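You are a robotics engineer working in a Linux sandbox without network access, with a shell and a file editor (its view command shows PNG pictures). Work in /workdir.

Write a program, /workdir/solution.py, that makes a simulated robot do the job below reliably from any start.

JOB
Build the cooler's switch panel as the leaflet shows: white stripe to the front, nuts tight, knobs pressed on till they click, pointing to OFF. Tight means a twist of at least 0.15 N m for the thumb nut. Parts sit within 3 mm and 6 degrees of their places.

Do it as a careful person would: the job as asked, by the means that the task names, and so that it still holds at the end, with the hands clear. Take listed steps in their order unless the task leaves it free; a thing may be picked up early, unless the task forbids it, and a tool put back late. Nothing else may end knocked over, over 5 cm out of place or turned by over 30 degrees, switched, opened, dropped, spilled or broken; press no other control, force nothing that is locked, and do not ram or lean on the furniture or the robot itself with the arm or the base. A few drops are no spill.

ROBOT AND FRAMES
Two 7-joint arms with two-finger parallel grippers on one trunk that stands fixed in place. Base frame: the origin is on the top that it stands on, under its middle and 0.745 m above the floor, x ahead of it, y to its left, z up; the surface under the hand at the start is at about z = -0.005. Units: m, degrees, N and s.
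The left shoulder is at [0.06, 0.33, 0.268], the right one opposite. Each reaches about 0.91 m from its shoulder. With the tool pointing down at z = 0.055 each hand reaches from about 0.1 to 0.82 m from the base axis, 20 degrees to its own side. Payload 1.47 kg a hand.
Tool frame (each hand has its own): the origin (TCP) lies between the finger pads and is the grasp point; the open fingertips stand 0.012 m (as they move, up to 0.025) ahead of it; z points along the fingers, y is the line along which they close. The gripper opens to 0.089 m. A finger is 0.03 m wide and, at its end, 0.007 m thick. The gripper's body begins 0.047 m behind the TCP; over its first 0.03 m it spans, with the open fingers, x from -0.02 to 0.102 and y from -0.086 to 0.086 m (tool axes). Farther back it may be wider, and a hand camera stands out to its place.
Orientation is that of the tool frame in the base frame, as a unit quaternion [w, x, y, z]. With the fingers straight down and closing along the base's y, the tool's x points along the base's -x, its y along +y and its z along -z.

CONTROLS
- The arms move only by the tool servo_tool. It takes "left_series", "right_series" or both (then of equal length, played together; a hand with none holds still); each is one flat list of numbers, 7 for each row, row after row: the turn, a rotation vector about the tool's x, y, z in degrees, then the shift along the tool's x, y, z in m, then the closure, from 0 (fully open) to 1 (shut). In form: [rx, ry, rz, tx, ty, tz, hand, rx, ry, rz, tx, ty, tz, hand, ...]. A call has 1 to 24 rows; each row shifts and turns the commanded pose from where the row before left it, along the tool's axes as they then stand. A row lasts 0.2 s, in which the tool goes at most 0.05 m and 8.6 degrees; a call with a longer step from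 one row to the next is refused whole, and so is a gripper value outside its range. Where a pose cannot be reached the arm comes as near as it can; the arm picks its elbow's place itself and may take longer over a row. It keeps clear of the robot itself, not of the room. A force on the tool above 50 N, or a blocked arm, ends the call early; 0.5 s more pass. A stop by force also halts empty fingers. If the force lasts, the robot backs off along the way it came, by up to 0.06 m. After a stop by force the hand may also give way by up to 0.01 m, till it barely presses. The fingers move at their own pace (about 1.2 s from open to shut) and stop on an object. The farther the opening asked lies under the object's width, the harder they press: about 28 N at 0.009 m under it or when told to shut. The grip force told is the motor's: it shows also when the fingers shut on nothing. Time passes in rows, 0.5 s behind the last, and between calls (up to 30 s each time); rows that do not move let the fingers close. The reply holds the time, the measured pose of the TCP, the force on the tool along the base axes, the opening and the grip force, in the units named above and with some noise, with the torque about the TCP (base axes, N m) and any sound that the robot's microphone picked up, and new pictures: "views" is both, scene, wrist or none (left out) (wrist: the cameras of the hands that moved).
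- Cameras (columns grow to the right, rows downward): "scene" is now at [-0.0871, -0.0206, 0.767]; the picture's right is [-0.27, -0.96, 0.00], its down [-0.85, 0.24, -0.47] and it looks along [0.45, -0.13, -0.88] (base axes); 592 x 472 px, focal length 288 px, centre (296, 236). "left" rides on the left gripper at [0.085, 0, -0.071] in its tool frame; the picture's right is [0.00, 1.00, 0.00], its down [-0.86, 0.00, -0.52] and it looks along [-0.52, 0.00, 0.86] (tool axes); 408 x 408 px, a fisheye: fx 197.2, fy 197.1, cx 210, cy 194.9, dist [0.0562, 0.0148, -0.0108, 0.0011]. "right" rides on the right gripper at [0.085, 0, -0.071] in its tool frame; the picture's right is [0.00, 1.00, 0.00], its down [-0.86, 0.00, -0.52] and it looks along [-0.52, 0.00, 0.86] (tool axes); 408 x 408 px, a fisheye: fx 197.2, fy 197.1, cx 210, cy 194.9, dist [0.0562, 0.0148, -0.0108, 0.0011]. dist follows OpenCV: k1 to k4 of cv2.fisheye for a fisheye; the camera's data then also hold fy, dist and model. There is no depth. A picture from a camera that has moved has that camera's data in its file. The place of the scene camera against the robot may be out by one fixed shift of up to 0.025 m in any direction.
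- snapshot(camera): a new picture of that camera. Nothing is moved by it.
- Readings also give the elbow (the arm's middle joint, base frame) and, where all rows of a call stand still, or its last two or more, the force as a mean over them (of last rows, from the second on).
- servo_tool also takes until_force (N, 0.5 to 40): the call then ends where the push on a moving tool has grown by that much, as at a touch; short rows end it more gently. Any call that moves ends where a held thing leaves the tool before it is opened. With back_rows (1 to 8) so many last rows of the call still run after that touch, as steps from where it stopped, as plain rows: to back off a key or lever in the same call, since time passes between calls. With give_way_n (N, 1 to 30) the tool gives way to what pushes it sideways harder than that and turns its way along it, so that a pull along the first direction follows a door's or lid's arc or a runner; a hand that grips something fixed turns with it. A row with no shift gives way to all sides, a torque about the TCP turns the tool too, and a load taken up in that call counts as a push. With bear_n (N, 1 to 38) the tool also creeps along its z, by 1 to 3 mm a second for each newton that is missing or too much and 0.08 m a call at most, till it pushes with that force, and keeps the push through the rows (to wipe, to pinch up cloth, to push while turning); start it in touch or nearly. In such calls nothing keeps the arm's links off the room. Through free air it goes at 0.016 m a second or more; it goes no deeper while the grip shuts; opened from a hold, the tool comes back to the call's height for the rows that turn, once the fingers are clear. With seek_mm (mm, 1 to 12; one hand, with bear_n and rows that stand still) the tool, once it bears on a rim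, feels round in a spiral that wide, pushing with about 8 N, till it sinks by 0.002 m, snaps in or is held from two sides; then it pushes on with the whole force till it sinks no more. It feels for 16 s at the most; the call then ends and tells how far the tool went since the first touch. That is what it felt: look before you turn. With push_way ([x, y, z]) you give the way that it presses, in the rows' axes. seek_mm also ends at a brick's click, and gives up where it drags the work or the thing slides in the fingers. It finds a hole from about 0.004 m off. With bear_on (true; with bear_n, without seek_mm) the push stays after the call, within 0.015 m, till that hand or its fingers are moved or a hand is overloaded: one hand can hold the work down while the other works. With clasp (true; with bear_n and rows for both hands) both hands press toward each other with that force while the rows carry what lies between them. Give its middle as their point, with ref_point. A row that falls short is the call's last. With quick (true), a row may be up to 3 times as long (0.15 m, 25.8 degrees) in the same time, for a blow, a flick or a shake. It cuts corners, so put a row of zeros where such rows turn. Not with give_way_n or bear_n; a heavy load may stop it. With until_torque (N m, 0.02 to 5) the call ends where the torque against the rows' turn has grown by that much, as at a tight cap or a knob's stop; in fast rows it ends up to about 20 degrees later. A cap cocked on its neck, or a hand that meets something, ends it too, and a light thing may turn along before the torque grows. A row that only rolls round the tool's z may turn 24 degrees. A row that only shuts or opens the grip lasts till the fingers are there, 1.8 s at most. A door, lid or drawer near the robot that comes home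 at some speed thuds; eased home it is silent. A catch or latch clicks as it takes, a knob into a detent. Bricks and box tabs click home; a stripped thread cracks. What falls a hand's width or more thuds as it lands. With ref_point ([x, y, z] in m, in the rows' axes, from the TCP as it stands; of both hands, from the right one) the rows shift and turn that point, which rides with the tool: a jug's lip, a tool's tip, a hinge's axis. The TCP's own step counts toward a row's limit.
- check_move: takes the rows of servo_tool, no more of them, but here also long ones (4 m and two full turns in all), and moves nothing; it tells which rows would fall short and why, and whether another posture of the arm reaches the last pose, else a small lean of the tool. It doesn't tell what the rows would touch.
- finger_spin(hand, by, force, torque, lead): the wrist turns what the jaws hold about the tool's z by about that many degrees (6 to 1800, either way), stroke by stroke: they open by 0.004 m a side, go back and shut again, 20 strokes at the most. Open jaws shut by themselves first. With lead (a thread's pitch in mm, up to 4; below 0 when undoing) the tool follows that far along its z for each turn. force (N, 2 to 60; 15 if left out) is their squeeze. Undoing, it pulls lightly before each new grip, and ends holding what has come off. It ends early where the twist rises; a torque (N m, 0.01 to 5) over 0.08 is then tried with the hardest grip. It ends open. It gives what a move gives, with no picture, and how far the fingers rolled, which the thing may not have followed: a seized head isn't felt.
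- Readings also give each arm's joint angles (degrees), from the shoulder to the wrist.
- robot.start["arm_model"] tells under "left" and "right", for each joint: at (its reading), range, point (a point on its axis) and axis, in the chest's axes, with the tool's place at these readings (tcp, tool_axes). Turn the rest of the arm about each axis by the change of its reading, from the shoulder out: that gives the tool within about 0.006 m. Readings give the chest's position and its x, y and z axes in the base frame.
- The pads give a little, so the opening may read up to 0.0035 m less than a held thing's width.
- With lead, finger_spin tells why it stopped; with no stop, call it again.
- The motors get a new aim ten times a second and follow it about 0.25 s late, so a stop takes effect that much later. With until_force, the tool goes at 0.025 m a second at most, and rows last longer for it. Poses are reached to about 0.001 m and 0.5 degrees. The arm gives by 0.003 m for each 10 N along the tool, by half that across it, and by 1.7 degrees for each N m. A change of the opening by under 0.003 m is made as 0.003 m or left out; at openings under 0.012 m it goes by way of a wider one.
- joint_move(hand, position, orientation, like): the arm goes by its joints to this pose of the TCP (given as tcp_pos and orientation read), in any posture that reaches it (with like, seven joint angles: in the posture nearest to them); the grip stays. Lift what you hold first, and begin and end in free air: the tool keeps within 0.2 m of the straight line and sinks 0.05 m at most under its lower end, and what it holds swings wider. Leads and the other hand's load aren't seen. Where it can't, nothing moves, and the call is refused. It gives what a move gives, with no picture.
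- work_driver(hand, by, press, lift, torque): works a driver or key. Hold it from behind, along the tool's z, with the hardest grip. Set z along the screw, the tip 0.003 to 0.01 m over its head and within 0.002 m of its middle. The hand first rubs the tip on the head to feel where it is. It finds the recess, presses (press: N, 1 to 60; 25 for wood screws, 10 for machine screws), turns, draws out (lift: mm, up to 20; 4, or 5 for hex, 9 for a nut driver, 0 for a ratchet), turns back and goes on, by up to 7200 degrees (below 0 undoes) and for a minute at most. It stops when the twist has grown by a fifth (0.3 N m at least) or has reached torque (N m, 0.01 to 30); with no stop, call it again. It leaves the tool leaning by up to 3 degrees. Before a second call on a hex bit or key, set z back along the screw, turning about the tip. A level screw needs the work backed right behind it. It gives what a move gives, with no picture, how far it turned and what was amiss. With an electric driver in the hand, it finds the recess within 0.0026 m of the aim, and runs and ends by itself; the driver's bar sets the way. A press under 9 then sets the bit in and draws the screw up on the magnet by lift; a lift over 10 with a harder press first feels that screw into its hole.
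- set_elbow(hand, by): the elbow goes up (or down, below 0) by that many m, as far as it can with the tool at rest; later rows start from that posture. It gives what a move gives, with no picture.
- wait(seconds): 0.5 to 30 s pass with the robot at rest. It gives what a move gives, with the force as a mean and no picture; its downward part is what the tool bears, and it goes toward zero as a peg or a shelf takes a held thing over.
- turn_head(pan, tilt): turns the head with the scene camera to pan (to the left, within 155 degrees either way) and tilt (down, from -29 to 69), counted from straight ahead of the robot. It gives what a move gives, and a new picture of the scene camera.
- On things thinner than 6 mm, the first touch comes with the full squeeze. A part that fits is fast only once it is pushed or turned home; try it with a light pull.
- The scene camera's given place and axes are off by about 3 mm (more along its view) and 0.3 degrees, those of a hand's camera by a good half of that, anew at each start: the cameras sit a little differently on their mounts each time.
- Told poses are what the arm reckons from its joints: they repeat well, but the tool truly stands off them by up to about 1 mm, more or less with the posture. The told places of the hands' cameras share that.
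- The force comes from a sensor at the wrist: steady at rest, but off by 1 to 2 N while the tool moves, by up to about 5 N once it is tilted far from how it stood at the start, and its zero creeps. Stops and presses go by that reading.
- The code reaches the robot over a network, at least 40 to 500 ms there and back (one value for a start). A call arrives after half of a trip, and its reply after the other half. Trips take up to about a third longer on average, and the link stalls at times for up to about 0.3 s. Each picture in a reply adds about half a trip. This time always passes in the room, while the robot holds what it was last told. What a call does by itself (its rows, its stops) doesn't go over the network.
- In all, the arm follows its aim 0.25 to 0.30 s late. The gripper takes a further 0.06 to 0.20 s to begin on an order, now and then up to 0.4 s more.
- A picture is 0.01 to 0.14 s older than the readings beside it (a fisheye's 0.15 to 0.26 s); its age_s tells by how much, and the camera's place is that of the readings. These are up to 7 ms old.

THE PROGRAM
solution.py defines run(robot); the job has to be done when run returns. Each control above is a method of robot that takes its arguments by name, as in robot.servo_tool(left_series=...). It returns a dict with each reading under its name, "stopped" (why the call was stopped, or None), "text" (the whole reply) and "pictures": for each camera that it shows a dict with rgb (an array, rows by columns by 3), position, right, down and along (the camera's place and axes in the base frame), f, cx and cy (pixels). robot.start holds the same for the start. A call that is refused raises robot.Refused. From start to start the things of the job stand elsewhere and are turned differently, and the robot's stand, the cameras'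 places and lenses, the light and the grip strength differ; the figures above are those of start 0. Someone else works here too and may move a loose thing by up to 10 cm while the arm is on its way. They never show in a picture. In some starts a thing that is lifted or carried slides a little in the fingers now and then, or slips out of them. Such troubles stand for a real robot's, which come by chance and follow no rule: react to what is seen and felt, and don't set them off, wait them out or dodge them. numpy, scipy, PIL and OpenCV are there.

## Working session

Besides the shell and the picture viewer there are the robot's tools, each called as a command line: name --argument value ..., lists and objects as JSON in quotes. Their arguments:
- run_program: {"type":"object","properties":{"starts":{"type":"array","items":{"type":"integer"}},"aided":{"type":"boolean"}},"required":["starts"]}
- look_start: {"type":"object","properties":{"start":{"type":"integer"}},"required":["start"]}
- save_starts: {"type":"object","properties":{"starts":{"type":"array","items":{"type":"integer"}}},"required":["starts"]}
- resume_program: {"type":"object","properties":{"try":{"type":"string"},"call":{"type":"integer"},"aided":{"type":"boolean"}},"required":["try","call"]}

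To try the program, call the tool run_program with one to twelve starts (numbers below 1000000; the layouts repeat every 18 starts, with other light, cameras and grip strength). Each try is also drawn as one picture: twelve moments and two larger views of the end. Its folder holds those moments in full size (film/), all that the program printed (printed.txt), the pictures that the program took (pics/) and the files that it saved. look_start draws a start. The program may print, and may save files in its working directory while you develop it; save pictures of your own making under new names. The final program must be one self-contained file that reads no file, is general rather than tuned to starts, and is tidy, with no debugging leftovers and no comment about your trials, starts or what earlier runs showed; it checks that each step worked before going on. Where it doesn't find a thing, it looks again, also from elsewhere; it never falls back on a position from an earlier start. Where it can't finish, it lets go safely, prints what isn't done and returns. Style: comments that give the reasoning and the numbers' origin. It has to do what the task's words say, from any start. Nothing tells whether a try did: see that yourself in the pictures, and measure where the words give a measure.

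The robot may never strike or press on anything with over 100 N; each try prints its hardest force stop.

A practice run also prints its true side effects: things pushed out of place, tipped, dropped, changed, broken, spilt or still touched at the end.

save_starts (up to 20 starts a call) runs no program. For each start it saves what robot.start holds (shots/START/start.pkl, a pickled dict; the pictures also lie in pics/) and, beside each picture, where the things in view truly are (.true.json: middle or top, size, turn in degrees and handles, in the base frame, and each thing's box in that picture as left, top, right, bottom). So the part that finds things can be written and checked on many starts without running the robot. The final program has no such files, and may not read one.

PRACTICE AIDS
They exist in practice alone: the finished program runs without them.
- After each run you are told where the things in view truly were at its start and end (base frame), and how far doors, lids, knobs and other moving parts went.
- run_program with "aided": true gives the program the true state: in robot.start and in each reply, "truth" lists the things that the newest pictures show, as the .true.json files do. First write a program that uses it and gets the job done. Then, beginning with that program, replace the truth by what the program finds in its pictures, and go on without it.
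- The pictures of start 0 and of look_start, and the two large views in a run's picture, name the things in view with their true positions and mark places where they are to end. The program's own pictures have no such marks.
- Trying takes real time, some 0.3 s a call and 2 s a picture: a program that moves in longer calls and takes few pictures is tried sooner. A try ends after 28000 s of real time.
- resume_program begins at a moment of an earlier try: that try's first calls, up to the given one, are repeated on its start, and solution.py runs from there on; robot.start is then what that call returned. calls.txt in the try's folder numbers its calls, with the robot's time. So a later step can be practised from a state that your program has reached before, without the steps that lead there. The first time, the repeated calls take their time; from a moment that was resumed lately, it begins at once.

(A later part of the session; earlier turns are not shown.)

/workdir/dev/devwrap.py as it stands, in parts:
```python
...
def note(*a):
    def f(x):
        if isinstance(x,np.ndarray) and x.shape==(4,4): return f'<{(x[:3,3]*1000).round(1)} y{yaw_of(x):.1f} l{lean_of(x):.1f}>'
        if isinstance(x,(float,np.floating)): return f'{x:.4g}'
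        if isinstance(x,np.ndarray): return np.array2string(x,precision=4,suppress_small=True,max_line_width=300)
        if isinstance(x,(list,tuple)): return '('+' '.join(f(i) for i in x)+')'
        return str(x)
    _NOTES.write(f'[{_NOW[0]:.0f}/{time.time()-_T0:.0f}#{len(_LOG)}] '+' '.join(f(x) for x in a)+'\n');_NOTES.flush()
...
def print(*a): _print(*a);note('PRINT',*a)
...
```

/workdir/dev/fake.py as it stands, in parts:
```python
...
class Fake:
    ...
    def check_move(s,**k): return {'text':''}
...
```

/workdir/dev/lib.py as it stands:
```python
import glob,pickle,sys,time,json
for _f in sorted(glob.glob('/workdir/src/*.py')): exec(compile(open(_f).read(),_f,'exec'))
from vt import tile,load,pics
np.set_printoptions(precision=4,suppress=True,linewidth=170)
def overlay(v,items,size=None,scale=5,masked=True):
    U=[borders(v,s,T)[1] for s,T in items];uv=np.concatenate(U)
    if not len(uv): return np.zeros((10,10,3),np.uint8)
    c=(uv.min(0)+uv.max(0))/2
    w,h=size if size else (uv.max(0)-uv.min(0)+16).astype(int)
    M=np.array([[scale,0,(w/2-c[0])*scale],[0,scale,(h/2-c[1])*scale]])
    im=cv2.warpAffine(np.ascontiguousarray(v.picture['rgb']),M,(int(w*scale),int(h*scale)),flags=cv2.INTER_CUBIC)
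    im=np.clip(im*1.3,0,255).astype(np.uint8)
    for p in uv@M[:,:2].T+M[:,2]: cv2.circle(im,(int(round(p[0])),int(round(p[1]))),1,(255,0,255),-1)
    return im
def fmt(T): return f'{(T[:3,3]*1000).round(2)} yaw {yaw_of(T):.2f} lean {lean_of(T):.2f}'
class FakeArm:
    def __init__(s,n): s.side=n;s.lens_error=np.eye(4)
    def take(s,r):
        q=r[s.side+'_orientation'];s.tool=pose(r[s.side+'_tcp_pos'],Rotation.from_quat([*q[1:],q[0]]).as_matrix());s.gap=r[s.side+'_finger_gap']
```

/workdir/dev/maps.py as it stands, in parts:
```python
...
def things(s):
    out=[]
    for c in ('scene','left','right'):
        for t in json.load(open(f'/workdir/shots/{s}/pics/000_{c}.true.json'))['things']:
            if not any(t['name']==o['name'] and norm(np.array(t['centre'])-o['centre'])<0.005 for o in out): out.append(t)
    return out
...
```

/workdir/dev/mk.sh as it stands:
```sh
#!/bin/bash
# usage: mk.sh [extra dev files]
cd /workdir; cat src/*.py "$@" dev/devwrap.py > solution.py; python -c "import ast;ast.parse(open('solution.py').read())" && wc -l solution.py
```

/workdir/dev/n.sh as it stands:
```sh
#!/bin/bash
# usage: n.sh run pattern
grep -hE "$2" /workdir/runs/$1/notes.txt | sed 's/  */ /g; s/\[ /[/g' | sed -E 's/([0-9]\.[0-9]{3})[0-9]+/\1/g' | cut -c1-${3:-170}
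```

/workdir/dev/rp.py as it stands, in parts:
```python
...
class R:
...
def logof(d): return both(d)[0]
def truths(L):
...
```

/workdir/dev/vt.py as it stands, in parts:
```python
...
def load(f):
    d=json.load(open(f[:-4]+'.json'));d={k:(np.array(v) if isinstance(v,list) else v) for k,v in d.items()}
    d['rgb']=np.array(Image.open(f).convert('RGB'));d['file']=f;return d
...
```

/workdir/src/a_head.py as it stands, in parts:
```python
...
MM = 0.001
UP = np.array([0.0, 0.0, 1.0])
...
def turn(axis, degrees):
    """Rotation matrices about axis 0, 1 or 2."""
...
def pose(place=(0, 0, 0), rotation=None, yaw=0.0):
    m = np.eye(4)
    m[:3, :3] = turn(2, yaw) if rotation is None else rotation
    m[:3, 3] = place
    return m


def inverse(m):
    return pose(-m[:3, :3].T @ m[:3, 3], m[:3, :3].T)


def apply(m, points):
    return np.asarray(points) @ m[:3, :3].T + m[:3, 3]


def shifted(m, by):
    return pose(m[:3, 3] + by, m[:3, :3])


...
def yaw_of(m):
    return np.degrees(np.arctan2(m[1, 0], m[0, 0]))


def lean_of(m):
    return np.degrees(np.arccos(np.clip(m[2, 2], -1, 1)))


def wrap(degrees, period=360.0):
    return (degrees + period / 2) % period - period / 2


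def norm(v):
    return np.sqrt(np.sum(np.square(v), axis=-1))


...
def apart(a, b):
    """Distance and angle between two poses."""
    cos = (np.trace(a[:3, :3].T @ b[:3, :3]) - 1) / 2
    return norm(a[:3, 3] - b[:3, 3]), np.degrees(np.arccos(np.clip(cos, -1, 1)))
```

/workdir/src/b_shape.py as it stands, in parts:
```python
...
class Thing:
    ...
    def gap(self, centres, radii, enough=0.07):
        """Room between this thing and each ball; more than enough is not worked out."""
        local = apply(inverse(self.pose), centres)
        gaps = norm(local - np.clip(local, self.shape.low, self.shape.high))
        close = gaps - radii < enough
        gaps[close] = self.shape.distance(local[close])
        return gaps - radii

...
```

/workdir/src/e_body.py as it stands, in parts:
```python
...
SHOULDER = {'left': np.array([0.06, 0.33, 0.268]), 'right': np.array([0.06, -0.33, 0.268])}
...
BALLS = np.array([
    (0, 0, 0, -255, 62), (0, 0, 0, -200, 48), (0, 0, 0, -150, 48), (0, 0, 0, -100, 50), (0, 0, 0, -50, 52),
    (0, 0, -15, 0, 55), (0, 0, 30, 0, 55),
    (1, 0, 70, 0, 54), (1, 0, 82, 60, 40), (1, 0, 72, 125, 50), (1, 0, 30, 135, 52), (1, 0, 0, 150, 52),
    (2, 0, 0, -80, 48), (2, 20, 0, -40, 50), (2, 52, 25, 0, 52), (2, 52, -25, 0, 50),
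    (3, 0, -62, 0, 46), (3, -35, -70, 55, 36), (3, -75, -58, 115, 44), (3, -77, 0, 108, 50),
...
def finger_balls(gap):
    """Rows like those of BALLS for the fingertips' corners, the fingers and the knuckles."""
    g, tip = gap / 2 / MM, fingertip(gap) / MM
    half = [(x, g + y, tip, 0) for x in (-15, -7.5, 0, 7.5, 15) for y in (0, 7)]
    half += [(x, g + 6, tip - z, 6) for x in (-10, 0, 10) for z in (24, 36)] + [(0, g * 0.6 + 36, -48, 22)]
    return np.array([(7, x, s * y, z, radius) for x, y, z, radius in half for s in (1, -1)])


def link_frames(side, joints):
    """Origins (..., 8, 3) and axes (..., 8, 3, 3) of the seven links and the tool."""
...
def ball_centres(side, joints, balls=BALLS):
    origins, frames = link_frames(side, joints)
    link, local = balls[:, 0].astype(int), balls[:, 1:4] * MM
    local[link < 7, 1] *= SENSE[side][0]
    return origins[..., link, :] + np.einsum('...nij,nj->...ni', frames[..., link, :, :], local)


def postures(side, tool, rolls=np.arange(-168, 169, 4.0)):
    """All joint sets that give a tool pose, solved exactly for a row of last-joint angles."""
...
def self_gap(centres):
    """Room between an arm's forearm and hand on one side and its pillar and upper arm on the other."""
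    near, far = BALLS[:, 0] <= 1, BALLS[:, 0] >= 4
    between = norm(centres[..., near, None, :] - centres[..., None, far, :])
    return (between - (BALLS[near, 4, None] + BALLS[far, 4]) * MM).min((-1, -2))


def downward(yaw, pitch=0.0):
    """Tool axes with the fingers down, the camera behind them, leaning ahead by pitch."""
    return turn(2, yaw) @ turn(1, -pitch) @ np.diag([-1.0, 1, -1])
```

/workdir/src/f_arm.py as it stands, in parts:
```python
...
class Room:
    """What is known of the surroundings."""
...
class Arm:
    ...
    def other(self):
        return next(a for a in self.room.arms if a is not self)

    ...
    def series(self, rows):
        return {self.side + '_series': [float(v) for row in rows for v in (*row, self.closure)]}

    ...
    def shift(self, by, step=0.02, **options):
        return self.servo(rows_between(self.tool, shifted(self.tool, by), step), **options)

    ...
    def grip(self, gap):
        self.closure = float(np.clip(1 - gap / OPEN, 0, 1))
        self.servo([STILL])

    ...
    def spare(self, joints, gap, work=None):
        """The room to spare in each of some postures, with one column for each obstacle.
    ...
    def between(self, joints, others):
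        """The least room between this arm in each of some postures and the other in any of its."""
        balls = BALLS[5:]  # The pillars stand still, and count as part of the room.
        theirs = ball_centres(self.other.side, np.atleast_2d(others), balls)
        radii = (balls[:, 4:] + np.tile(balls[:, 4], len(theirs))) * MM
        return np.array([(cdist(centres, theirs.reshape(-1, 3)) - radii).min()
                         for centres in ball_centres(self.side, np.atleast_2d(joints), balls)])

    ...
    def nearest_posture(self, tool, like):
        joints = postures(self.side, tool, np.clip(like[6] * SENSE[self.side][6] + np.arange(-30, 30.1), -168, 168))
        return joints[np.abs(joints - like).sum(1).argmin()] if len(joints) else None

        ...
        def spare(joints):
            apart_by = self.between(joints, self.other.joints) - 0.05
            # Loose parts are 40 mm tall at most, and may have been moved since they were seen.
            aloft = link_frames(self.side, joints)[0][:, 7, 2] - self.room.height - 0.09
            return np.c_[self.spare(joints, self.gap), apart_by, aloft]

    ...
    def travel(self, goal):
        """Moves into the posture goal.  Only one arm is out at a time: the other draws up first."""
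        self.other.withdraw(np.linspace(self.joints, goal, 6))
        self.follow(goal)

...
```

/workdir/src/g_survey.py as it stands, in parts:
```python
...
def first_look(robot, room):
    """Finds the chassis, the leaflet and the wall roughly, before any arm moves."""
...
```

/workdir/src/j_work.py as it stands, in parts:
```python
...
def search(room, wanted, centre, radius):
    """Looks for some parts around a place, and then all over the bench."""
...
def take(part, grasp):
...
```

```bash
cd /workdir/dev && cat > t30.py <<'E'
from rp import *
import re
acc=[]
for d in sorted(glob.glob('/workdir/runs/01[23]_*')):
    L=logof(d.split('/')[-1]);prev=None
    for c,k,r in L:
        if c=='joint_move':
            s=k['hand'];a=np.array(prev[s+'_joint angles']);b=np.array(k['like'])
            if prev[s+'_grasp_force']>10:
                F=link_frames(s,np.linspace(a,b,15))[1][:,7];lean=np.degrees(np.arccos(np.clip(-F[:,2,2],-1,1)))
                acc.append((round(lean.max(),1),round(lean[0],1),round(lean[-1],1),round(r['time']-prev['time'],1),round(abs(a-b).max()),d[-7:]))
        if 'left_joint angles' in r: prev=r
print(sorted(acc)[-14:])
for d in ('19','22','26'):
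    seen=set()
    for l in open(f'/workdir/runs/013_start{d}/notes.txt'):
        m=re.search(r'refused (\w+) \[(.*?)\] \[(.*?)\]',l)
        if m and m[0] not in seen:
            seen.add(m[0]);a,b=[np.array(x.split(),float) for x in (m[2],m[3])]
            F=link_frames(m[1],np.linspace(a,b,15))[1][:,7];lean=np.degrees(np.arccos(np.clip(-F[:,2,2],-1,1)));print(d,round(lean.max()),end='; ')
print()
L=logof('017_start26');r=[x[2] for x in L if 'right_joint angles' in x[2]][-1];R=ball_centres('right',np.array(r['right_joint angles']));print(r['right_joint angles'])
for q in ([73.938,44.005,0.562,70.930,0.365,65.169,9.25],[76.978,49.240,-0.293,62.486,0.676,68.330,2.625],[80.017,54.474,-1.150,54.041,0.987,71.492,-4.],[58.3544,63.1324,48.1752,51.9169,-42.6105,79.0775,-168.]):
    D=cdist(ball_centres('left',np.array(q)),R)-(BALLS[:,4:]+BALLS[:,4])*MM
    print([(tuple(int(x) for x in np.unravel_index(i,D.shape)),round(D.flat[i]*1000)) for i in np.argsort(D.ravel())[:6]])
E
python t30.py
```

```text
[(np.float64(39.7), np.float64(27.9), np.float64(39.7), 4.4, 32, 'start22'), (np.float64(41.0), np.float64(39.4), np.float64(40.8), 1.8, 28, 'start22'), (np.float64(41.0), np.float64(40.8), np.float64(0.0), 3.7, 70, 'start22'), (np.float64(42.5), np.float64(42.5), np.float64(0.0), 2.7, 63, 'start19'), (np.float64(42.6), np.float64(0.3), np.float64(42.6), 2.4, 36, 'start19'), (np.float64(63.2), np.float64(0.1), np.float64(63.2), 2.8, 63, 'start19'), (np.float64(63.5), np.float64(63.5), np.float64(0.0), 3.2, 60, 'start19'), (np.float64(63.7), np.float64(0.1), np.float64(63.7), 3.2, 63, 'start19'), (np.float64(63.7), np.float64(0.2), np.float64(63.7), 3.2, 63, 'start19'), (np.float64(63.7), np.float64(63.7), np.float64(0.0), 3.3, 104, 'start19'), (np.float64(63.8), np.float64(63.8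), np.float64(0.0), 3.5, 67, 'start19'), (np.float64(65.0), np.float64(65.0), np.float64(0.0), 3.1, 87, 'start19'), (np.float64(65.1), np.float64(0.2), np.float64(65.1), 2.9, 63, 'start19'), (np.float64(65.1), np.float64(0.3), np.float64(65.1), 3.7, 63, 'start19')]
19 47; 19 47; 19 63; 19 63; 19 64; 19 53; 19 64; 19 65; 19 52; 19 64; 19 64; 19 66; 22 38; 22 38; 22 42; 22 42; 22 36; 22 44; 22 42; 22 43; 22 43; 22 42; 22 41; 22 44; 22 42; 22 43; 22 41; 22 41; 26 1; 26 1; 26 5; 26 55; 26 45; 26 46; 26 8; 
[-12.5, -22.1, 0.7, 75.2, 0.4, 126.9, 91.2]
[((28, 7), 73), ((28, 6), 74), ((29, 7), 76), ((31, 4), 76), ((30, 7), 77), ((29, 6), 78)]
[((31, 4), 53), ((31, 3), 53), ((28, 6), 54), ((24, 7), 57), ((29, 6), 59), ((28, 7), 60)]
[((31, 3), 28), ((31, 4), 31), ((28, 5), 34), ((28, 6), 35), ((29, 4), 35), ((24, 7), 36)]
[((32, 3), 28), ((32, 4), 31), ((28, 5), 34), ((28, 6), 35), ((29, 4), 35), ((27, 5), 39)]
```

View /workdir/runs/017_start26/film.png

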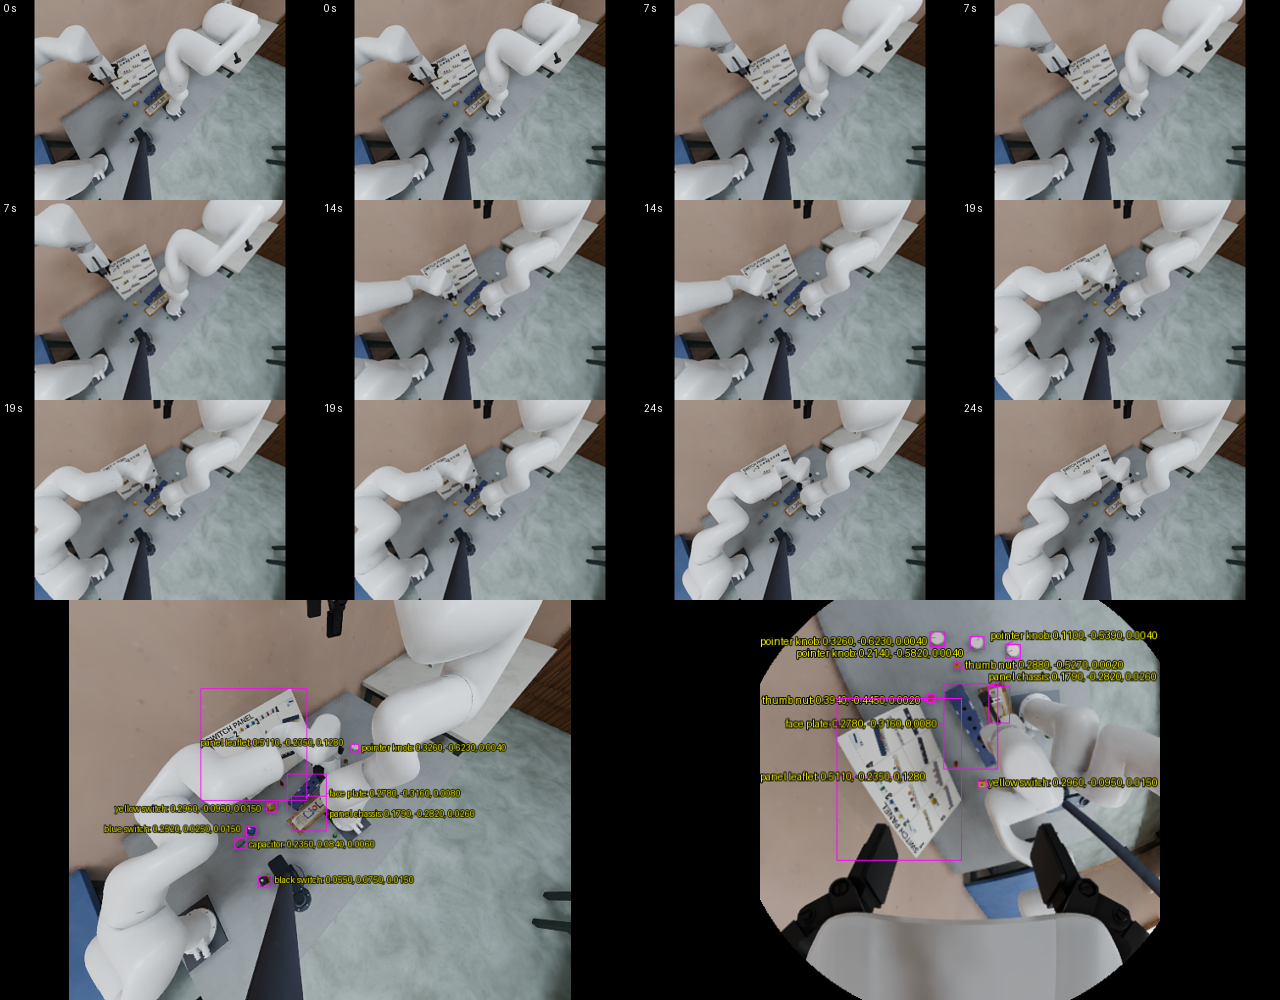

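```bash
cd /workdir && for d in 012_start0 012_start5 012_start12 012_start15 013_start21 013_start22 013_start34; do echo "== $d"; dev/n.sh $d " press" 200 | sed -E 's/^\[[^ ]* press //' | sed -E 's/\[[-0-9. ]* ([-0-9.]+) *\]/\1N/' | tr '\n' ';' | cut -c1-700; echo; done
```

```text
== 012_start0
False 3.7N <[298.5 -193.2 63.3] y-27.5 l180.0>;False 6.4N <[298.6 -192.6 63.3] y-27.5 l179.8>;False 8.7N <[298.6 -192.6 63.2] y-27.5 l180.0>;False 14.6N <[298.7 -192.5 63.1] y-27.5 l179.9>;False 16.7N <[298.6 -192.4 63. ] y-27.5 l179.9>;False 21.4N <[298.5 -192. 63.3] y-27.5 l179.8>;True 20.7N <[298.3 -192.6 62.4] y-27.5 l179.8>;

== 012_start5

== 012_start12

== 012_start15

== 013_start21
1.8N 0.1;5.1N 0.2;8.N 0.3;12.N 0.4;14.7N 0.5;16.5N 0.5;snap 16.7N 1.6;1.7N 0;4.5N 0.1;8.9N 0.2;11.1N 0.3;13.8N 0.3;15.4N 0.4;16.7N 0.5;snap 17.9N 1.4;1.3N 0;3.9N 0.1;8.2N 0.2;10.4N 0.2;13.2N 0.3;14.6N 0.3;15.6N 0.3;18.3N 0.4;22.2N 0.4;24.6N 0.5;1.7N 0.1;3.4N 0.2;5.7N 0.2;10.4N 0.2;12.4N 0.3;14.8N 0.3;17.2N 0.3;18.5N 0.4;20.9N 0.4;22.3N 0.5;25.9N 0.5;28.1N 0.6;snap 28.1N 1.5;

== 013_start22
2.5N 0.1;4.6N -0.1;6.4N 0;11.8N 0.1;14.3N 0.1;15.4N 0.3;18.1N 0.4;19.2N 0.4;snap 20.2N 1.3;1.7N 0.1;4.4N 0.2;6.1N 0.2;10.7N 0.4;13.3N 0.4;15.2N 0.4;16.7N 0.5;19.2N 0.5;20.4N 0.6;snap 21.8N 1.5;1.7N 0.1;4.7N 0.2;6.4N 0.3;8.5N 0.3;13.6N 0.4;15.5N 0.5;17.5N 0.3;19.2N 0.3;snap 20.2N 1.2;

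== 013_start34
1.6N 0;4.1N 0.1;5.8N 0.2;11.2N 0.4;14.N 0.4;15.2N 0.5;snap 16.4N 1.5;1.9N 0.1;4.6N 0.2;9.7N 0.7;11.N 0.7;13.3N 0.7;15.2N 0.8;17.8N 0.9;19.6N 0.9;22.1N 1;snap 22.1N 1.9;1.8N 0;4.5N 0;9.3N 0.1;11.5N 0.2;13.7N 0.2;15.4N 0.2;17.N 0.3;19.6N 0.3;20.5N 0.4;snap 23.8N 1.4;
```

```bash
cd /workdir && for d in 013_start21 013_start22 013_start34; do echo "== $d"; dev/n.sh $d " load|released|seek" 200 | sed -E 's/^\[[^ ]* //' ; done
```

```text
== 013_start21
load yellow switch 0.657 [-0.978 0.075 0. ] 0.03 T[-1.0 0.1 2.0 y0.1 l0]
released yellow switch 0.412 <[72.4 -0.8 11. ] y-0.2 l0.0> T[-0.8 -1.1 1.4 y0.0 l0]
load black switch 0.474 [-1.016 -0.186 0. ] 0.025 T[-0.7 -0.1 1.5 y0.0 l0]
released black switch 0.455 <[1.6 0. 11. ] y1.1 l0.0> T[-0.6 -0.0 0.8 y0.3 l0]
load blue switch 0.544 [-0.031 -0.055 0. ] 0.025 T[-1.2 -0.4 1.9 y0.3 l0]
released blue switch 0.446 <[-71.9 0.1 11. ] y0.4 l0.0> T[-1.6 -0.0 1.1 y0.2 l0]
load fuse holder 0.683 [-0.402 0.443 0. ] 0.012 T[-0.8 0.1 0.7 y172.3 l0]
released fuse holder 0.591 <[37.4 0.4 11. ] y60.0 l0.0> T[-1.1 0.4 1.3 y172.2 l0]
load pilot lamp 0.636 [-1.371 -0.293 0. ] 0.012 T[-0.2 0.1 1.1 y141.6 l0]
seek [-1.856 0.075 0.031] [1. 0. 0.8] stopped in row 3 (right hand): it sank and bears again, or is held from two sides; the commanded pose is now the measured one
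released pilot lamp 0.546 <[-36.9 1. 11. ] y-90.0 l0.0> T[-1.2 1.6 1.5 y142.3 l0]
load capacitor 1 [-1.180 -0.112 0. ] 0.036 T[-0.6 0.1 1.5 y0.3 l0]
released capacitor 0.260 <[-109.6 2. 11. ] y179.0 l0.0> T[-1.4 0.7 0.6 y-0.1 l0]
load face plate 0.508 [-1.132 -0.047 0. ] 0.058 T[-0.7 -0.2 1.1 y0.2 l0]
released face plate 0.573 <[0.9 0.1 11. ] y0.0 l0.0> T[-0.3 0.2 1.2 y-0.0 l0]
load thumb nut 0.872 [-1.161 0.006 0. ] 0.021 T[-0.5 0.1 1.2 y50.0 l0]
released thumb nut 0.702 <[-138.8 0.2 37. ] y90.0 l0.0> T[-0.9 -0.4 1.2 y39.0 l0]
load thumb nut 1 [-1.636 -0.092 0. ] 0.021 T[-0.3 0.2 1.6 y14.1 l1]
released thumb nut 0.748 <[135.9 -1.9 37. ] y60.0 l0.0> T[-0.0 -0.8 1.2 y3.0 l0]
load pointer knob 0.644 [-0.867 -0.087 0. ] 0.038 T[-0.3 0.0 1.9 y-1.2 l0]
seek [0.023 1.240 -0.278] [0.4 -0.3 1. ] stopped in row 3 (right hand): it sank and bears again, or is held from two sides; the commanded pose is now the measured one
released pointer knob 0.803 <[-72. -0.4 40. ] y0.0 l0.0> T[-2.1 -0.5 1.2 y-1.0 l0]
load pointer knob 0.712 [-0.764 -0.105 0. ] 0.037 T[-0.8 0.3 2.5 y-1.0 l0]
seek [-0.852 -0.216 -0.013] [0.3 -0.4 1.5] stopped in row 3 (right hand): it sank and bears again, or is held from two sides; the commanded pose is now the measured one
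released pointer knob 0.799 <[0.6 -0.1 40. ] y1.0 l0.0> T[-1.5 1.2 1.2 y-1.0 l0]
load pointer knob 0.735 [-0.325 0.080 0. ] 0.037 T[-0.2 0.6 1.2 y-1.0 l0]
seek [-1.374 -0.148 -0.535 ] [0.2 -0.5 1.7] stopped in row 3 (right hand): it sank and bears again, or is held from two sides; the commanded pose is now the measured one
released pointer knob 0.799 <[72.6 -0.4 40. ] y0.0 l0.0> T[-2.1 1.1 1.2 y-1.0 l0]
== 013_start22
load yellow switch 0.505 [-2.097 -0.277 0. ] 0.026 T[-0.7 -0.9 2.0 y0.4 l1]
released yellow switch 0.417 <[71.4 0.7 11. ] y-0.2 l0.0> T[0.2 -0.0 2.5 y0.5 l0]
load black switch 0.547 [-0.328 -0.157 0. ] 0.026 T[-0.2 -0.5 1.3 y-0.5 l0]
released black switch 0.446 <[-0.5 -0.6 11. ] y-0.6 l0.0> T[-0.5 -0.3 1.3 y0.2 l0]
load blue switch 0.703 [1.160 -0.199 0. ] 0.026 T[0.3 0.2 0.5 y0.4 l0]
released blue switch 0.541 <[-72.7 -0.4 11. ] y-0.6 l0.0> T[-0.5 -0.4 1.0 y0.1 l0]
load fuse holder 0.583 [0.198 -0.761 0. ] 0.012 T[-0.1 0.3 1.3 y112.1 l0]
released fuse holder 0.663 <[36.6 0.1 11. ] y30.0 l0.0> T[0.1 0.6 1.4 y112.2 l0]
load pilot lamp 0.5 [-1.718 0.390 0. ] 0.011 T[-0.0 -0.8 1.8 y-108.8 l0]
released pilot lamp 0.452 <[-37.1 0.4 11. ] y120.0 l0.0> T[-0.2 -0.1 1.7 y-108.8 l0]
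load capacitor 0.5 [0.436 0.508 0. ] 0.035 T[-0.7 -0.7 2.1 y-179.6 l0]
released capacitor 0.229 <[-110.4 2.2 11. ] y-177.3 l0.0> T[0.1 -1.1 2.1 y-179.8 l0]
load face plate 0.632 [-0.573 0.126 0. ] 0.058 T[0.3 0.4 0.5 y-0.6 l0]
released face plate 0.589 <[0.2 0.8 11. ] y-0.1 l0.0> T[0.1 0.4 1.2 y-0.8 l0]
load thumb nut 0.967 [-2.111 -0.132 0. ] 0.021 T[-0.7 -1.5 2.6 y37.3 l1]
released thumb nut 0.610 <[-138.8 1.1 37. ] y120.0 l0.0> T[-0.3 -0.4 1.2 y27.2 l0]
load thumb nut 0.999 [-0.597 -0.167 0. ] 0.021 T[0.9 -0.1 2.2 y-18.8 l1]
released thumb nut 0.701 <[135.8 -1.5 37. ] y60.0 l0.0> T[-0.4 0.5 1.2 y-30.8 l0]
load pointer knob 0.656 [-0.517 -0.329 0. ] 0.037 T[0.3 0.4 1.5 y0.2 l0]
released pointer knob 0.801 <[-73.1 0.4 40. ] y1.0 l0.0> T[0.1 1.1 1.2 y0.2 l0]
load pointer knob 0.662 [0.379 -0.116 0. ] 0.037 T[0.2 -0.5 1.5 y-0.4 l0]
released pointer knob 0.835 <[-1.2 -0.8 40. ] y1.0 l0.0> T[-0.0 1.1 1.2 y0.2 l0]
load pointer knob 0.615 [-1.581 -0.197 0. ] 0.038 T[0.2 -2.0 2.0 y2.4 l1]
released pointer knob 0.690 <[71.2 -0.9 40. ] y0.0 l0.0> T[-0.6 -2.4 1.2 y2.2 l0]
== 013_start34
load yellow switch 0.613 [0.844 0.116 0. ] 0.025 T[-0.3 -1.5 1.6 y-0.7 l0]
released yellow switch 0.484 <[72.4 -0. 11. ] y-0.6 l0.0> T[-1.2 -1.5 -0.4 y-0.8 l0]
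load black switch 0.496 [1.210 -0.094 0. ] 0.030 T[-0.3 0.4 -0.9 y0.2 l0]
released black switch 0.289 <[0.3 -0.2 11. ] y-4.8 l0.0> T[0.1 0.3 1.2 y-0.7 l0]
load blue switch 0.471 [-0.568 0.089 0. ] 0.025 T[-0.1 -1.8 -0.2 y-0.7 l1]
released blue switch 0.430 <[-71.7 -0.3 11. ] y0.5 l0.0> T[-1.1 -1.5 1.0 y-0.7 l0]
load fuse holder 0.615 [-0.573 1.356 0. ] 0.012 T[-0.8 -1.2 1.2 y-3.8 l0]
released fuse holder 0.605 <[36.4 0.5 11. ] y120.0 l0.0> T[-1.0 -0.8 0.7 y-3.7 l0]
load pilot lamp 0.6 [-0.134 -0.815 0. ] 0.012 T[-0.5 -1.3 1.7 y150.5 l0]
released pilot lamp 0.460 <[-34.4 0.1 11. ] y60.0 l0.0> T[0.0 -1.2 -0.1 y153.3 l0]
load capacitor 1 [-0.845 0.170 0. ] 0.036 T[-0.1 -1.6 0.0 y179.5 l0]
released capacitor 0.238 <[-110. 2.1 11. ] y179.3 l0.0> T[-1.1 -0.9 1.2 y179.3 l0]
load face plate 0.484 [1.125 0.508 0. ] 0.058 T[-1.5 -0.3 1.1 y-0.8 l0]
load face plate 0.388 [1.175 0.252 0. ] 0.058 T[-2.2 -0.3 0.3 y-0.5 l0]
load face plate 0.139 [0.880 0.420 0. ] 0.058 T[-0.2 -0.3 -5.0 y0.2 l0]
load face plate 0.290 [0.476 0.171 0. ] 0.058 T[-0.5 -0.0 -4.2 y-0.3 l0]
load face plate 0.197 [3.779 -2.063 0. ] 0.058 T[-1.0 0.6 -4.4 y-0.2 l0]
load face plate 0.313 [0.949 0.104 0. ] 0.058 T[-0.4 0.8 -4.2 y-0.4 l0]
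load face plate 0.513 [-1.360 0.122 0. ] 0.058 T[-0.8 -0.1 1.7 y-0.5 l0]
released face plate 0.510 <[-1.2 0.4 11. ] y-0.1 l0.0> T[-1.0 -0.1 0.4 y-0.6 l0]
load thumb nut 0.998 [-1.840 -0.146 0. ] 0.022 T[-0.0 -0.7 2.1 y59.4 l1]
released thumb nut 0.717 <[-136.8 -0.8 37. ] y90.0 l0.0> T[-0.6 -0.6 0.4 y49.4 l0]
load thumb nut 0.996 [-1.153 -0.124 0. ] 0.021 T[-0.8 0.5 2.1 y82.5 l0]
released thumb nut 0.735 <[137.6 -1.9 37. ] y30.0 l0.0> T[0.3 -0.3 0.4 y69.4 l0]
load pointer knob 0.482 [-0.589 -0.973 0. ] 0.037 T[0.8 -0.0 3.1 y0.4 l0]
seek [-1.135 0.805 1.081] [-0.4 0.1 0.9] stopped in row 3 (right hand): it sank and bears again, or is held from two sides; the commanded pose is now the measured one
released pointer knob 0.760 <[-71.2 -1.2 40. ] y1.0 l0.0> T[-1.2 -1.0 0.4 y0.4 l0]
load pointer knob 0.572 [-0.72 -0.958 0. ] 0.037 T[-0.5 -0.3 1.3 y0.1 l0]
seek [-0.341 1.804 0.310] [-0.5 -0.3 0.7] stopped in row 3 (right hand): it sank and bears again, or is held from two sides; the commanded pose is now the measured one
released pointer knob 0.765 <[0.7 -0.9 40. ] y1.0 l0.0> T[-1.2 -0.9 0.4 y0.4 l0]
load pointer knob 0.622 [-0.175 -0.541 0. ] 0.037 T[0.5 0.4 2.7 y1.4 l0]
seek [0.008 0.783 0.678] [-0.3 -0.2 0.4] stopped in row 3 (right hand): it sank and bears again, or is held from two sides; the commanded pose is now the measured one
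released pointer knob 0.525 <[72.3 -1.2 40. ] y-0.0 l0.0> T[-0.1 -1.9 0.4 y1.4 l0]
```

```bash
cd /workdir/dev && cat > t31.py <<'E'
from rp import *
for d in sorted(glob.glob('/workdir/runs/'+sys.argv[1])):
    L=logof(d.split('/')[-1]);last={};n=0
    for i,(c,k,r) in enumerate(L):
        if 'left_tcp_pos' not in r or not r.get('truth'): continue
        for s in ('left','right'):
            A=FakeArm(s);A.take(r)
            if r[s+'_grasp_force']<10 or A.gap<0.005: last.pop(s,None);continue
            t=min(r['truth'],key=lambda t:norm(t['centre']-A.tool[:3,3]))
            if norm(t['centre']-A.tool[:3,3])>0.08: continue
            rel=np.r_[apply(inverse(A.tool),t['centre'])*1000,wrap(t['yaw']-yaw_of(A.tool)),t.get('tilt') or 0]
            if s not in last: n+=1
            if s in last and lean_of(A.tool)>175 and (abs(rel-last[s])[:3].max()>2.2 or abs(wrap(rel-last[s])[3:]).max()>3): print(d[-7:],i,c,t['name'],(rel-last[s]).round(1),round(A.tool[2,3],3),r[s+'_grasp_force'])
            if lean_of(A.tool)>175 or s not in last: last[s]=rel
    print(d[-7:],'grasps',n)
E
python t31.py '01[23]_*'; ../dev/n.sh 013_start26 "." 200 | grep -B8 -A12 "slipped"
```

```text
_start0 78 servo_tool panel chassis [ 3.6  0.1 -0.2  0.   0. ] 0.04 28.5
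_start0 242 servo_tool panel chassis [-0.5  0.5 -7.2 -0.   0. ] 0.034 27.4
_start0 grasps 35
start12 150 joint_move pilot lamp [ -0.6  -0.4  -0.8 -13.1   0. ] 0.109 27.2
start12 216 servo_tool black switch [-0.4 -3.8 -6.9 -0.2  0. ] 0.031 28.1
start12 381 servo_tool thumb nut [ 0.1 -0.2  0.   8.5  0. ] 0.06 28.1
start12 grasps 34
start15 grasps 1
_start5 grasps 6
start19 35 joint_move yellow switch [-0.1  0.4 -0.1  0.5 15. ] 0.246 27.7
start19 grasps 13
start20 137 servo_tool panel chassis [ 4.3  0.4  0.3  0.  -1. ] 0.044 28.0
start20 grasps 6
start21 331 servo_tool black switch [ 0.2 -4.6 -6.7 -0.   0. ] 0.04 27.6
start21 504 servo_tool thumb nut [ 0.2  0.6 -0.1  3.1  1. ] 0.067 28.5
start21 grasps 38
start22 268 servo_tool black switch [ 1.  -3.9 -5.8  1.1 -1. ] 0.035 27.3
start22 grasps 39
start24 84 servo_tool panel chassis [-3.5  0.1  0.5  0.   0. ] 0.038 28.1
start24 grasps 5
start25 grasps 3
start26 grasps 8
start27 grasps 0
start28 grasps 0
start31 grasps 6
start34 86 servo_tool panel chassis [-3.9 -0.6  0.4  1.   0. ] 0.037 27.5
start34 283 servo_tool panel chassis [-0.8  1.  -2.9 -0.   0. ] 0.034 28.0
start34 285 servo_tool black switch [0.2 2.8 0.3 0.  0. ] 0.034 28.0
start34 286 servo_tool face plate [ 0.8 -3.3  2.5  0.   0. ] 0.063 27.8
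start34 288 joint_move face plate [-0.   2.6 -0.3  0.   0. ] 0.109 28.1
start34 320 joint_move face plate [0.4 0.5 6.7 0.7 0. ] 0.109 27.8
start34 329 servo_tool panel chassis [ 0.   0.2 -5.5  0.   0. ] 0.039 27.8
start34 332 servo_tool face plate [ 0.3 -0.8  6.6  0.   0. ] 0.064 27.4
start34 360 joint_move face plate [  0.5  -0.5   7.1 359.6   0. ] 0.109 27.6
start34 371 servo_tool panel chassis [  -0.5    0.9   -3.  -359.1   -1. ] 0.041 27.9
start34 372 servo_tool panel chassis [-0.1 -0.2 -4.3 -0.   0. ] 0.036 27.8
start34 374 servo_tool face plate [  1.4  -1.2   7.  359.    0. ] 0.063 28.0
start34 420 servo_tool panel chassis [ 0.9 -1.  -2.9  1.   0. ] 0.034 27.6
start34 421 servo_tool panel chassis [ 0.1  0.3 -4.  -0.   0. ] 0.03 27.6
start34 601 servo_tool thumb nut [-0.4  0.1 -0.   9.7  0. ] 0.059 28.0
start34 grasps 42
start35 grasps 5
[333/380#172] move right [0.249 -0.179 0.580] [38. -22. 0. 75. 0. 127. 38.] off 0.2
[336/383#173] move left [0.303 -0.072 0.113] [58. 9. 1. 126. -0. 45. 36.] off 2.495
[346/394#181] settled [-0.160 -0.288 0.152] 0.231 0.033
[349/397#182] touch 3 [0.132 -0.349 -0.947] [-0.1 -0.3 0.5] T[0.9 0.3 0.6 y0.1 l0]
[352/401#184] PLAN yellow switch left 618.5 True <[0. 0. 35.1] y-0.0 l180.0> [58. 9. 1. 126. -0. 45. -144.] [80. 54. -1. 54. 1. 71. -4.]
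[358/405#186] move left [0.303 -0.072 0.113] [58. 9. 1. 126. -0. 45. -144.] off 3.295
[364/411#190] measure yellow switch 2 0.633 0.752 <[304.1 -72.5 -6.9] y157.2 l0.0> 0.749 0.196 T[-0.5 0.4 1.9 y-0.2 l0]
[372/417#195] grip yellow switch 0.026 [0.448 1.044 -1.453] [-0.3 -0.2 0. ]
[375/420#197] PRINT yellow switch: the yellow switch slipped out of the fingers
[380/424#199] move left [0.258 0.037 0.162] [56. -28. -0. 160. -0. 33. -16.] off 0.216
[381/425#200] sweep left 0.478 0.271
[383/427#201] move left [0.224 -0.029 0.161] [65. -18. -0. 152. -0. 31. 26.] off 1.4
[384/428#202] sweep left 0.213 0.547
[386/429#203] move left [0.200 -0.020 0.154] [68. -21. -0. 156. -0. 30. -1.] off 2.1
[387/431#204] sweep left 0.125 0.759
[391/434#205] move left [0.182 -0.061 0.144 ] [73. -5. -0. 137. -0. 48. 135.] off 4.357
[392/435#206] sweep left 0.047 0.839
[392/436#206] cand yellow switch 0.325 <[323.9 29.9 -6.5] y27.2 l0.0> 0.622
[392/436#206] found yellow switch 0.202 <[323.9 29.9 -6.5] y27.2 l0.0>
[392/436#206] PLAN yellow switch right 612.8 True <[0. 0. 35.1] y-0.0 l180.0> [49. 5. 5. 131. -1. 44. 27.] [29. -32. -25. 165. 162. -47. -77.]
[397/440#208] move left [0.295 0.044 0.200] [51. -17. -0. 139. -0. 58. 135.] off 2.12
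```

```bash
cd /workdir && dev/n.sh 013_start34 "." 190 | sed -n '/PLAN face plate/,/released face plate/p' | grep -v " move "; dev/n.sh 013_start26 "." 190 | tail -12; python - <<'E'
import sys;sys.path.insert(0,'dev')
from rp import *
L=logof('013_start26')
for i in (194,195,196):
    c,k,r=L[i];print(c,r['text'][:700] if i==196 else '', r.get('left_tcp_pos'),r.get('left_finger_gap'))
E
```

```text
[344/405#254] PLAN face plate left 56.8 True <[0. 0. 30.4] y180.0 l180.0> [47. 29. 1. 98. -0. 53. -0.] [48. 28. 16. 100. -10. 53. -154.]
[354/414#260] seat 2 0.773 <[0.8 0. 0.5] y0.0 l0.0>
[364/422#266] measure face plate 2 0.464 0.818 <[457.2 -97.6 -10.2] y132.7 l0.0> 1.015 0.063 T[-0.3 -1.5 1.2 y0.3 l0]
[371/428#271] grip face plate 0.058 [0.398 -0.255 0.923] [0.2 -0.4 -0.3]
[378/439#275] load face plate 0.484 [1.125 0.508 0. ] 0.058 T[-1.5 -0.3 1.1 y-0.8 l0]
[385/450#283] settled [-0.299 0.240 -0.038] 0.302 0.160
[389/457#284] touch 3 [0.090 0.093 -3.138] [0.1 -0.2 0.5] T[-1.9 0.4 0.6 y-0.5 l0]
[392/462#285] touch 8 [0.023 0.019 -3.138] [0.3 -0.2 0.5] T[-1.9 -0.5 0.6 y-0.5 l0]
[392/464#286] load face plate 0.388 [1.175 0.252 0. ] 0.058 T[-2.2 -0.3 0.3 y-0.5 l0]
[394/467#287] PRINT face plate: the face plate does not go in
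[408/487#297] settled [0.963 -0.913 -0.386] 0.459 -0.201
[410/491#298] touch 3 [-0.381 -0.375 -0.786] [0.2 0. -0.7] T[-0.4 -2.4 1.0 y-0.9 l0]
[413/493#300] PLAN face plate right 56.89 True <[0. 0. 30.4] y-0.0 l180.0> [29. 2. 5. 136. -0. 42. -104.] [33. -20. -4. 158. -2. 41. 73.]
[423/502#306] seat 2 0.75 <[-1.6 -0.4 -0.5] y-0.3 l0.0>
[434/510#313] measure face plate 2 0.431 0.810 <[413.9 -96.9 -11.6] y137.5 l0.0> 1.881 0.226 T[-0.0 -0.1 2.6 y-0.5 l0]
[442/517#318] grip face plate 0.058 [1.602 0.344 -1.234] [-0.8 -0.5 0.5]
[449/529#322] load face plate 0.139 [0.880 0.420 0. ] 0.058 T[-0.2 -0.3 -5.0 y0.2 l0]
[454/537#329] settled [0.148 0.172 -0.085] 0.372 0.084
[458/543#330] touch 3 [-0.038 0.337 -6.585] [-0.6 -0.4 -1.2] T[-0.1 0.2 -5.4 y-0.3 l0]
[460/546#331] touch 8 [-0.100 0.122 -5.485] [-0.5 -0.6 0.2] T[-0.3 -0.0 -4.2 y-0.3 l0]
[461/548#332] load face plate 0.290 [0.476 0.171 0. ] 0.058 T[-0.5 -0.0 -4.2 y-0.3 l0]
[463/551#333] PRINT face plate: the face plate does not go in
[472/564#339] settled [-0.031 0.224 0.26 ] 0.392 0.296
[474/566#340] touch 3 [-0.079 -0.170 -5.74 ] [-0.4 -0.4 -0.4] T[0.1 -0.4 -3.9 y-0.1 l0]
[477/569#342] PLAN face plate right 107 True <[0. 0. 30.4] y180.0 l180.0> [43. 2. -9. 136. 0. 42. 76.] [29. -20. 0. 159. 0. 41. -108.]
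[483/574#347] seat 2 0.744 <[0.4 -0.5 -0.6] y0.0 l0.0>
[492/581#353] measure face plate 2 0.501 0.810 <[412.6 -93.9 -10.9] y137.1 l0.0> 0.669 0.286 T[0.4 -1.1 1.9 y-0.1 l0]
[500/587#358] grip face plate 0.058 [0.348 0.022 0.061] [-0.8 -0.5 0.3]
[507/599#362] load face plate 0.197 [3.779 -2.063 0. ] 0.058 T[-1.0 0.6 -4.4 y-0.2 l0]
[514/610#370] settled [0.608 -0.106 -0.495] 0.382 0.121
[516/612#371] touch 3 [0.222 -0.154 -27.295] [0.9 -1.2 -1.3] T[-0.2 0.6 -5.4 y-0.3 l1]
[524/627#373] touch 8 [-0.059 -0.166 -5.995] [-0.8 -1. 2.7] T[-0.4 0.8 -4.1 y-0.4 l0]
[524/630#374] load face plate 0.313 [0.949 0.104 0. ] 0.058 T[-0.4 0.8 -4.2 y-0.4 l0]
[526/634#375] PRINT face plate: the face plate does not go in
[540/656#385] settled [-0.397 -0.253 -0.125 ] 0.386 -0.134
[542/659#386] touch 3 [0.267 0.091 -5.625 ] [-0.5 -0.2 -0.4] T[0.4 -0.7 -3.8 y0.5 l0]
[546/662#388] PLAN face plate left 156.3 True <[0. 0. 30.4] y-0.0 l180.0> [13. 36. 42. 98. -28. 57. -158.] [61. 27. 1. 100. -1. 52. 20.]
[555/670#394] seat 2 0.785 <[-0.7 1.7 1.5] y0.2 l0.0>
[567/680#402] measure face plate 2 0.424 0.831 <[455.5 -94.7 -10.9] y137.7 l0.0> 1.137 0.262 T[-0.6 -1.3 1.9 y0.3 l0]
[575/685#407] grip face plate 0.058 [-0.299 -0.492 1.250] [0.2 -0.1 0.2]
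[582/697#412] load face plate 0.513 [-1.360 0.122 0. ] 0.058 T[-0.8 -0.1 1.7 y-0.5 l0]
[588/706#419] settled [-0.084 0.174 -0.023] 0.516 0.059
[591/709#420] touch 3 [-1.007 -0.408 -19.623] [0.4 -0.2 0.5] T[-1.6 -1.1 1.8 y-0.5 l0]
[599/725#422] touch 8 [0.123 -0.357 1.276] [1.2 -0.8 2.8] T[-1.3 -0.3 1.7 y-0.5 l0]
[606/731#428] released face plate 0.510 <[-1.2 0.4 11. ] y-0.1 l0.0> T[-1.0 -0.1 0.4 y-0.6 l0]
[436/470#228] measure yellow switch 2 0.208 0.320 <[324.6 22.2 -5.8] y-156.5 l0.0> 6.88 178.3 T[-4.2 10.6 0.8 y-1.5 l90]
[436/470#228] PRINT Traceback (most recent call last):
 File "solution.py", line 1796, in run
 try: _run(_Spy(robot))
 ~~~~^^^^^^^^^^^^^
 File "solution.py", line 1759, in run
 fill(room, seat)
 ~~~~^^^^^^^^^^^^
 File "solution.py", line 1738, in fill
 raise Trouble(f'the {seat.name} could not be fitted')
<run_path>.Trouble: the yellow switch could not be fitted
[436/470#228] end cpu 38.39
servo_tool  [0.3041, -0.0714, 0.0296] 0.026
check_move  None None
servo_tool time: 374.8
left_tcp_pos: [0.3045, -0.0734, 0.1134]
left_orientation: [-0.001, 0.199, 0.98, 0.002]
left_wrist_force: [-0.2, -0.2, -0.1]
left_torque: [0.03, -0.02, 0.0]
left_finger_gap: 0.0
left_grasp_force: 10.4
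left_joint angles: [54.0, 9.4, 4.9, 125.7, -1.4, 45.1, -143.1]
left_elbow: [0.115, 0.2472, 0.5481]
right_tcp_pos: [0.2491, -0.1795, 0.5801]
right_orientation: [0.001, 1.0, 0.008, 0.002]
right_wrist_force: [-0.2, -0.2, 0.2]
right_torque: [0.03, -0.02, 0.0]
right_finger_gap: 0.034
right_grasp_force: 0.0
right_joint angles: [38.3, -22.2, 0.2, 75.2, -0.1, 126.8, 37.6]
right_elbow: [0.0108, -0.3681, 0.5591]
left joints allow a turn about the tool's z of: [30.0, -320.0]
chest position: [0. [0.3045, -0.0734, 0.1134] 0.0
```

```bash
cd /workdir/dev && cat > lay.py <<'E'
from rp import *
from maps import things
import os
if __name__=='__main__':
    src={}
    for n in range(58): src.setdefault(n%18,[]).append(truths([(0,0,{'truth':things(n)})]))
    for d in glob.glob('/workdir/runs/01[0123]_*'):
        n=int(d.split('start')[1]);L=logof(d.split('/')[-1]);i=next((i for i,l in enumerate(L) if l[0]=='check_move'),len(L))
        src[n%18].append(truths(L[:i]))
    LAY={}
    for k,sets in src.items():
        out=[]
        for tr in sets:
            c=[t for t in tr if 'chassis' in t['name']]
            if not c: continue
            for t in tr:
                T=inverse(c[0]['T'])@t['T'];cnt={'thumb nut':2,'pointer knob':3}.get(t['name'],1)
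                if not any(n==t['name'] and apart(T,U)[0]<0.012 for n,U in out) and sum(n==t['name'] for n,_ in out)<cnt: out.append((t['name'],T))
        LAY[k]=out;print(k,len(out),end='; ')
    pickle.dump(LAY,open('lay.pkl','wb'))
LAY=pickle.load(open('/workdir/dev/lay.pkl','rb'))
def layout(n):
    tr=truths([(0,0,{'truth':things(n)})]);lay=LAY[n%18];d=dict(lay)
    u=[t for t in tr if t['name'] not in('thumb nut','pointer knob') and t['name'] in d];A=np.array([d[t['name']][:3,3] for t in u]);B=np.array([t['T'][:3,3] for t in u])
    a,b=A-A.mean(0),B-B.mean(0);R=turn(2,np.degrees(np.arctan2((a[:,0]*b[:,1]-a[:,1]*b[:,0]).sum(),(a[:,:2]*b[:,:2]).sum())));C=pose(B.mean(0)-R@A.mean(0),R)
    return [(k,C@T) for k,T in lay]
if __name__=='__main__':
    print()
    for k in range(18): print(k,*[f'{n}:({C[0,3]:.2f},{C[1,3]:.2f},{yaw_of(C):.0f})' for n in range(k,58,18) for C in [dict(layout(n))['panel chassis']]])
E
python lay.py
```

```text
0 14; 1 14; 2 14; 3 14; 4 14; 5 14; 6 14; 7 14; 8 14; 9 14; 10 14; 11 14; 12 14; 13 16; 14 14; 15 14; 16 14; 17 14; 
0 0:(0.35,-0.24,-43) 18:(0.35,-0.24,-43) 36:(0.35,-0.24,-43) 54:(0.37,0.24,-133)
1 1:(0.22,0.33,-86) 19:(0.22,0.33,-86) 37:(0.22,0.33,-86) 55:(0.25,-0.07,-86)
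2 2:(0.37,-0.26,-47) 20:(0.37,-0.26,-47) 38:(0.37,-0.26,-47) 56:(0.37,-0.26,-47)
3 3:(0.35,-0.26,-49) 21:(0.35,-0.26,-49) 39:(0.35,-0.26,-49) 57:(0.35,-0.26,-49)
4 4:(0.33,-0.21,-44) 22:(0.28,0.02,-89) 40:(0.33,-0.21,-44)
5 5:(0.33,-0.23,-44) 23:(0.33,-0.23,-44) 41:(0.33,-0.23,-44)
6 6:(0.35,0.24,-139) 24:(0.24,-0.09,-94) 42:(0.35,0.24,-139)
7 7:(0.28,-0.16,-44) 25:(0.28,-0.16,-44) 43:(0.28,-0.16,-44)
8 8:(0.18,-0.28,-83) 26:(0.18,-0.28,-83) 44:(0.29,0.08,-83)
9 9:(0.27,0.28,-96) 27:(0.25,0.08,-96) 45:(0.25,0.08,-96)
10 10:(0.34,0.26,-133) 28:(0.34,0.26,-133) 46:(0.34,0.26,-133)
11 11:(0.38,-0.24,-47) 29:(0.27,0.11,-92) 47:(0.38,-0.24,-47)
12 12:(0.21,-0.03,-92) 30:(0.35,0.24,-137) 48:(0.21,-0.03,-92)
13 13:(0.25,-0.31,-91) 31:(0.25,-0.01,-91) 49:(0.25,-0.31,-91)
14 14:(0.31,-0.22,-49) 32:(0.31,-0.22,-49) 50:(0.31,-0.22,-49)
15 15:(0.29,0.05,-96) 33:(0.29,0.05,-96) 51:(0.33,-0.27,-51)
16 16:(0.36,0.26,-132) 34:(0.33,-0.18,-42) 52:(0.36,0.26,-132)
17 17:(0.21,-0.33,-95) 35:(0.29,0.01,-95) 53:(0.21,-0.33,-95)
```

```bash
cd /workdir && cat > /tmp/probe.py <<'E'

def run(robot):
    import re
    room = Room(robot)
    first_look(robot, room)
    for arm in room.arms:
        arm.shift(max(0.35 - arm.tool[2, 3], 0) * UP, 0.04)
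    rng=np.random.default_rng(int(abs(room.chassis.pose[1,3])*1e4))
    for n in range(260):
        arm=room.arms[n>=130];kind=['mast','other','own'][n%3]
        c={'mast':np.zeros(3),'other':SHOULDER[arm.other.side]*[1,1,0],'own':SHOULDER[arm.side]*[1,1,0]}[kind]
        a=rng.uniform(-100,100);u=turn(2,a)[:,0];gap=rng.choice([0.02,0.04,0.07])
        pitch=rng.choice([0,0,15,27,-15]);yaw=rng.uniform(0,360)
        if kind=='own': yaw=a+rng.uniform(-50,50)+180*(pitch>0)
        tool=pose(c+u*(0.3 if kind=='own' else 0.22)+0.12*UP,downward(yaw,pitch))
        Q=postures(arm.side,tool);Q=Q[abs(Q[:,4])<60] if len(Q) else Q
        if len(Q): Q=Q[arm.spare(Q,gap).min(1)>0.01]
        if not len(Q): continue
        try: arm.grip(gap);arm.travel(Q[(np.abs(Q) @ [0, 0, 0.6, 0, 1, 0, 0.1]).argmin()])
        except NoWay: continue
        for z in (0.035,0.115):
            low=shifted(arm.tool,(z-arm.tool[2,3])*UP);R=arm.tool[:3,:3]
            rows=[[0,0,0,*(R.T@(low-arm.tool)[:3,3])]]+[[0,0,0,*(R.T@(-u*0.009))]]*23
            text=robot.check_move(**arm.series(rows))['text'];m=re.search(r'row (\d+): (.*?); short by ([\d.]+)',text)
            if not m or int(m[1])<2: note('free',kind,text[-100:]);continue
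            q=arm.joints
            for T in [*np.linspace(arm.tool,low,4),*np.linspace(low,shifted(low,-u*(0.009*(int(m[1])-1)-float(m[3]))),12)]:
                q=arm.nearest_posture(T,q) if q is not None else None
            if q is None: note('noik',kind,m[2]);continue
            balls=np.concatenate([BALLS[9:],finger_balls(arm.gap)]);C=ball_centres(arm.side,q,balls);r=balls[:,4]*MM
            G=[(round(g.min()*1000),t.name,int(g.argmin())+9) for t in room.body for g in [t.gap(C,r)]]
            note('G',kind,m[2][-16:],min(G),'self',round(self_gap(ball_centres(arm.side,q))*1000),'betw',round(arm.between(q,arm.other.joints)[0]*1000),'z',z,'p',pitch,'g',gap,'r',round(norm((T[:3,3]-c)[:2]),3),q.round())
E
dev/mk.sh /tmp/probe.py; cd dev; python -c "
from lay import *
print([k for k,_ in LAY[13]])"
```

```text
1832 solution.py
['blue switch', 'black switch', 'yellow switch', 'capacitor', 'pilot lamp', 'fuse holder', 'face plate', 'thumb nut', 'thumb nut', 'pointer knob', 'pointer knob', 'pointer knob', 'panel leaflet', 'panel chassis', 'new white rotor', 'rotor rest']
```

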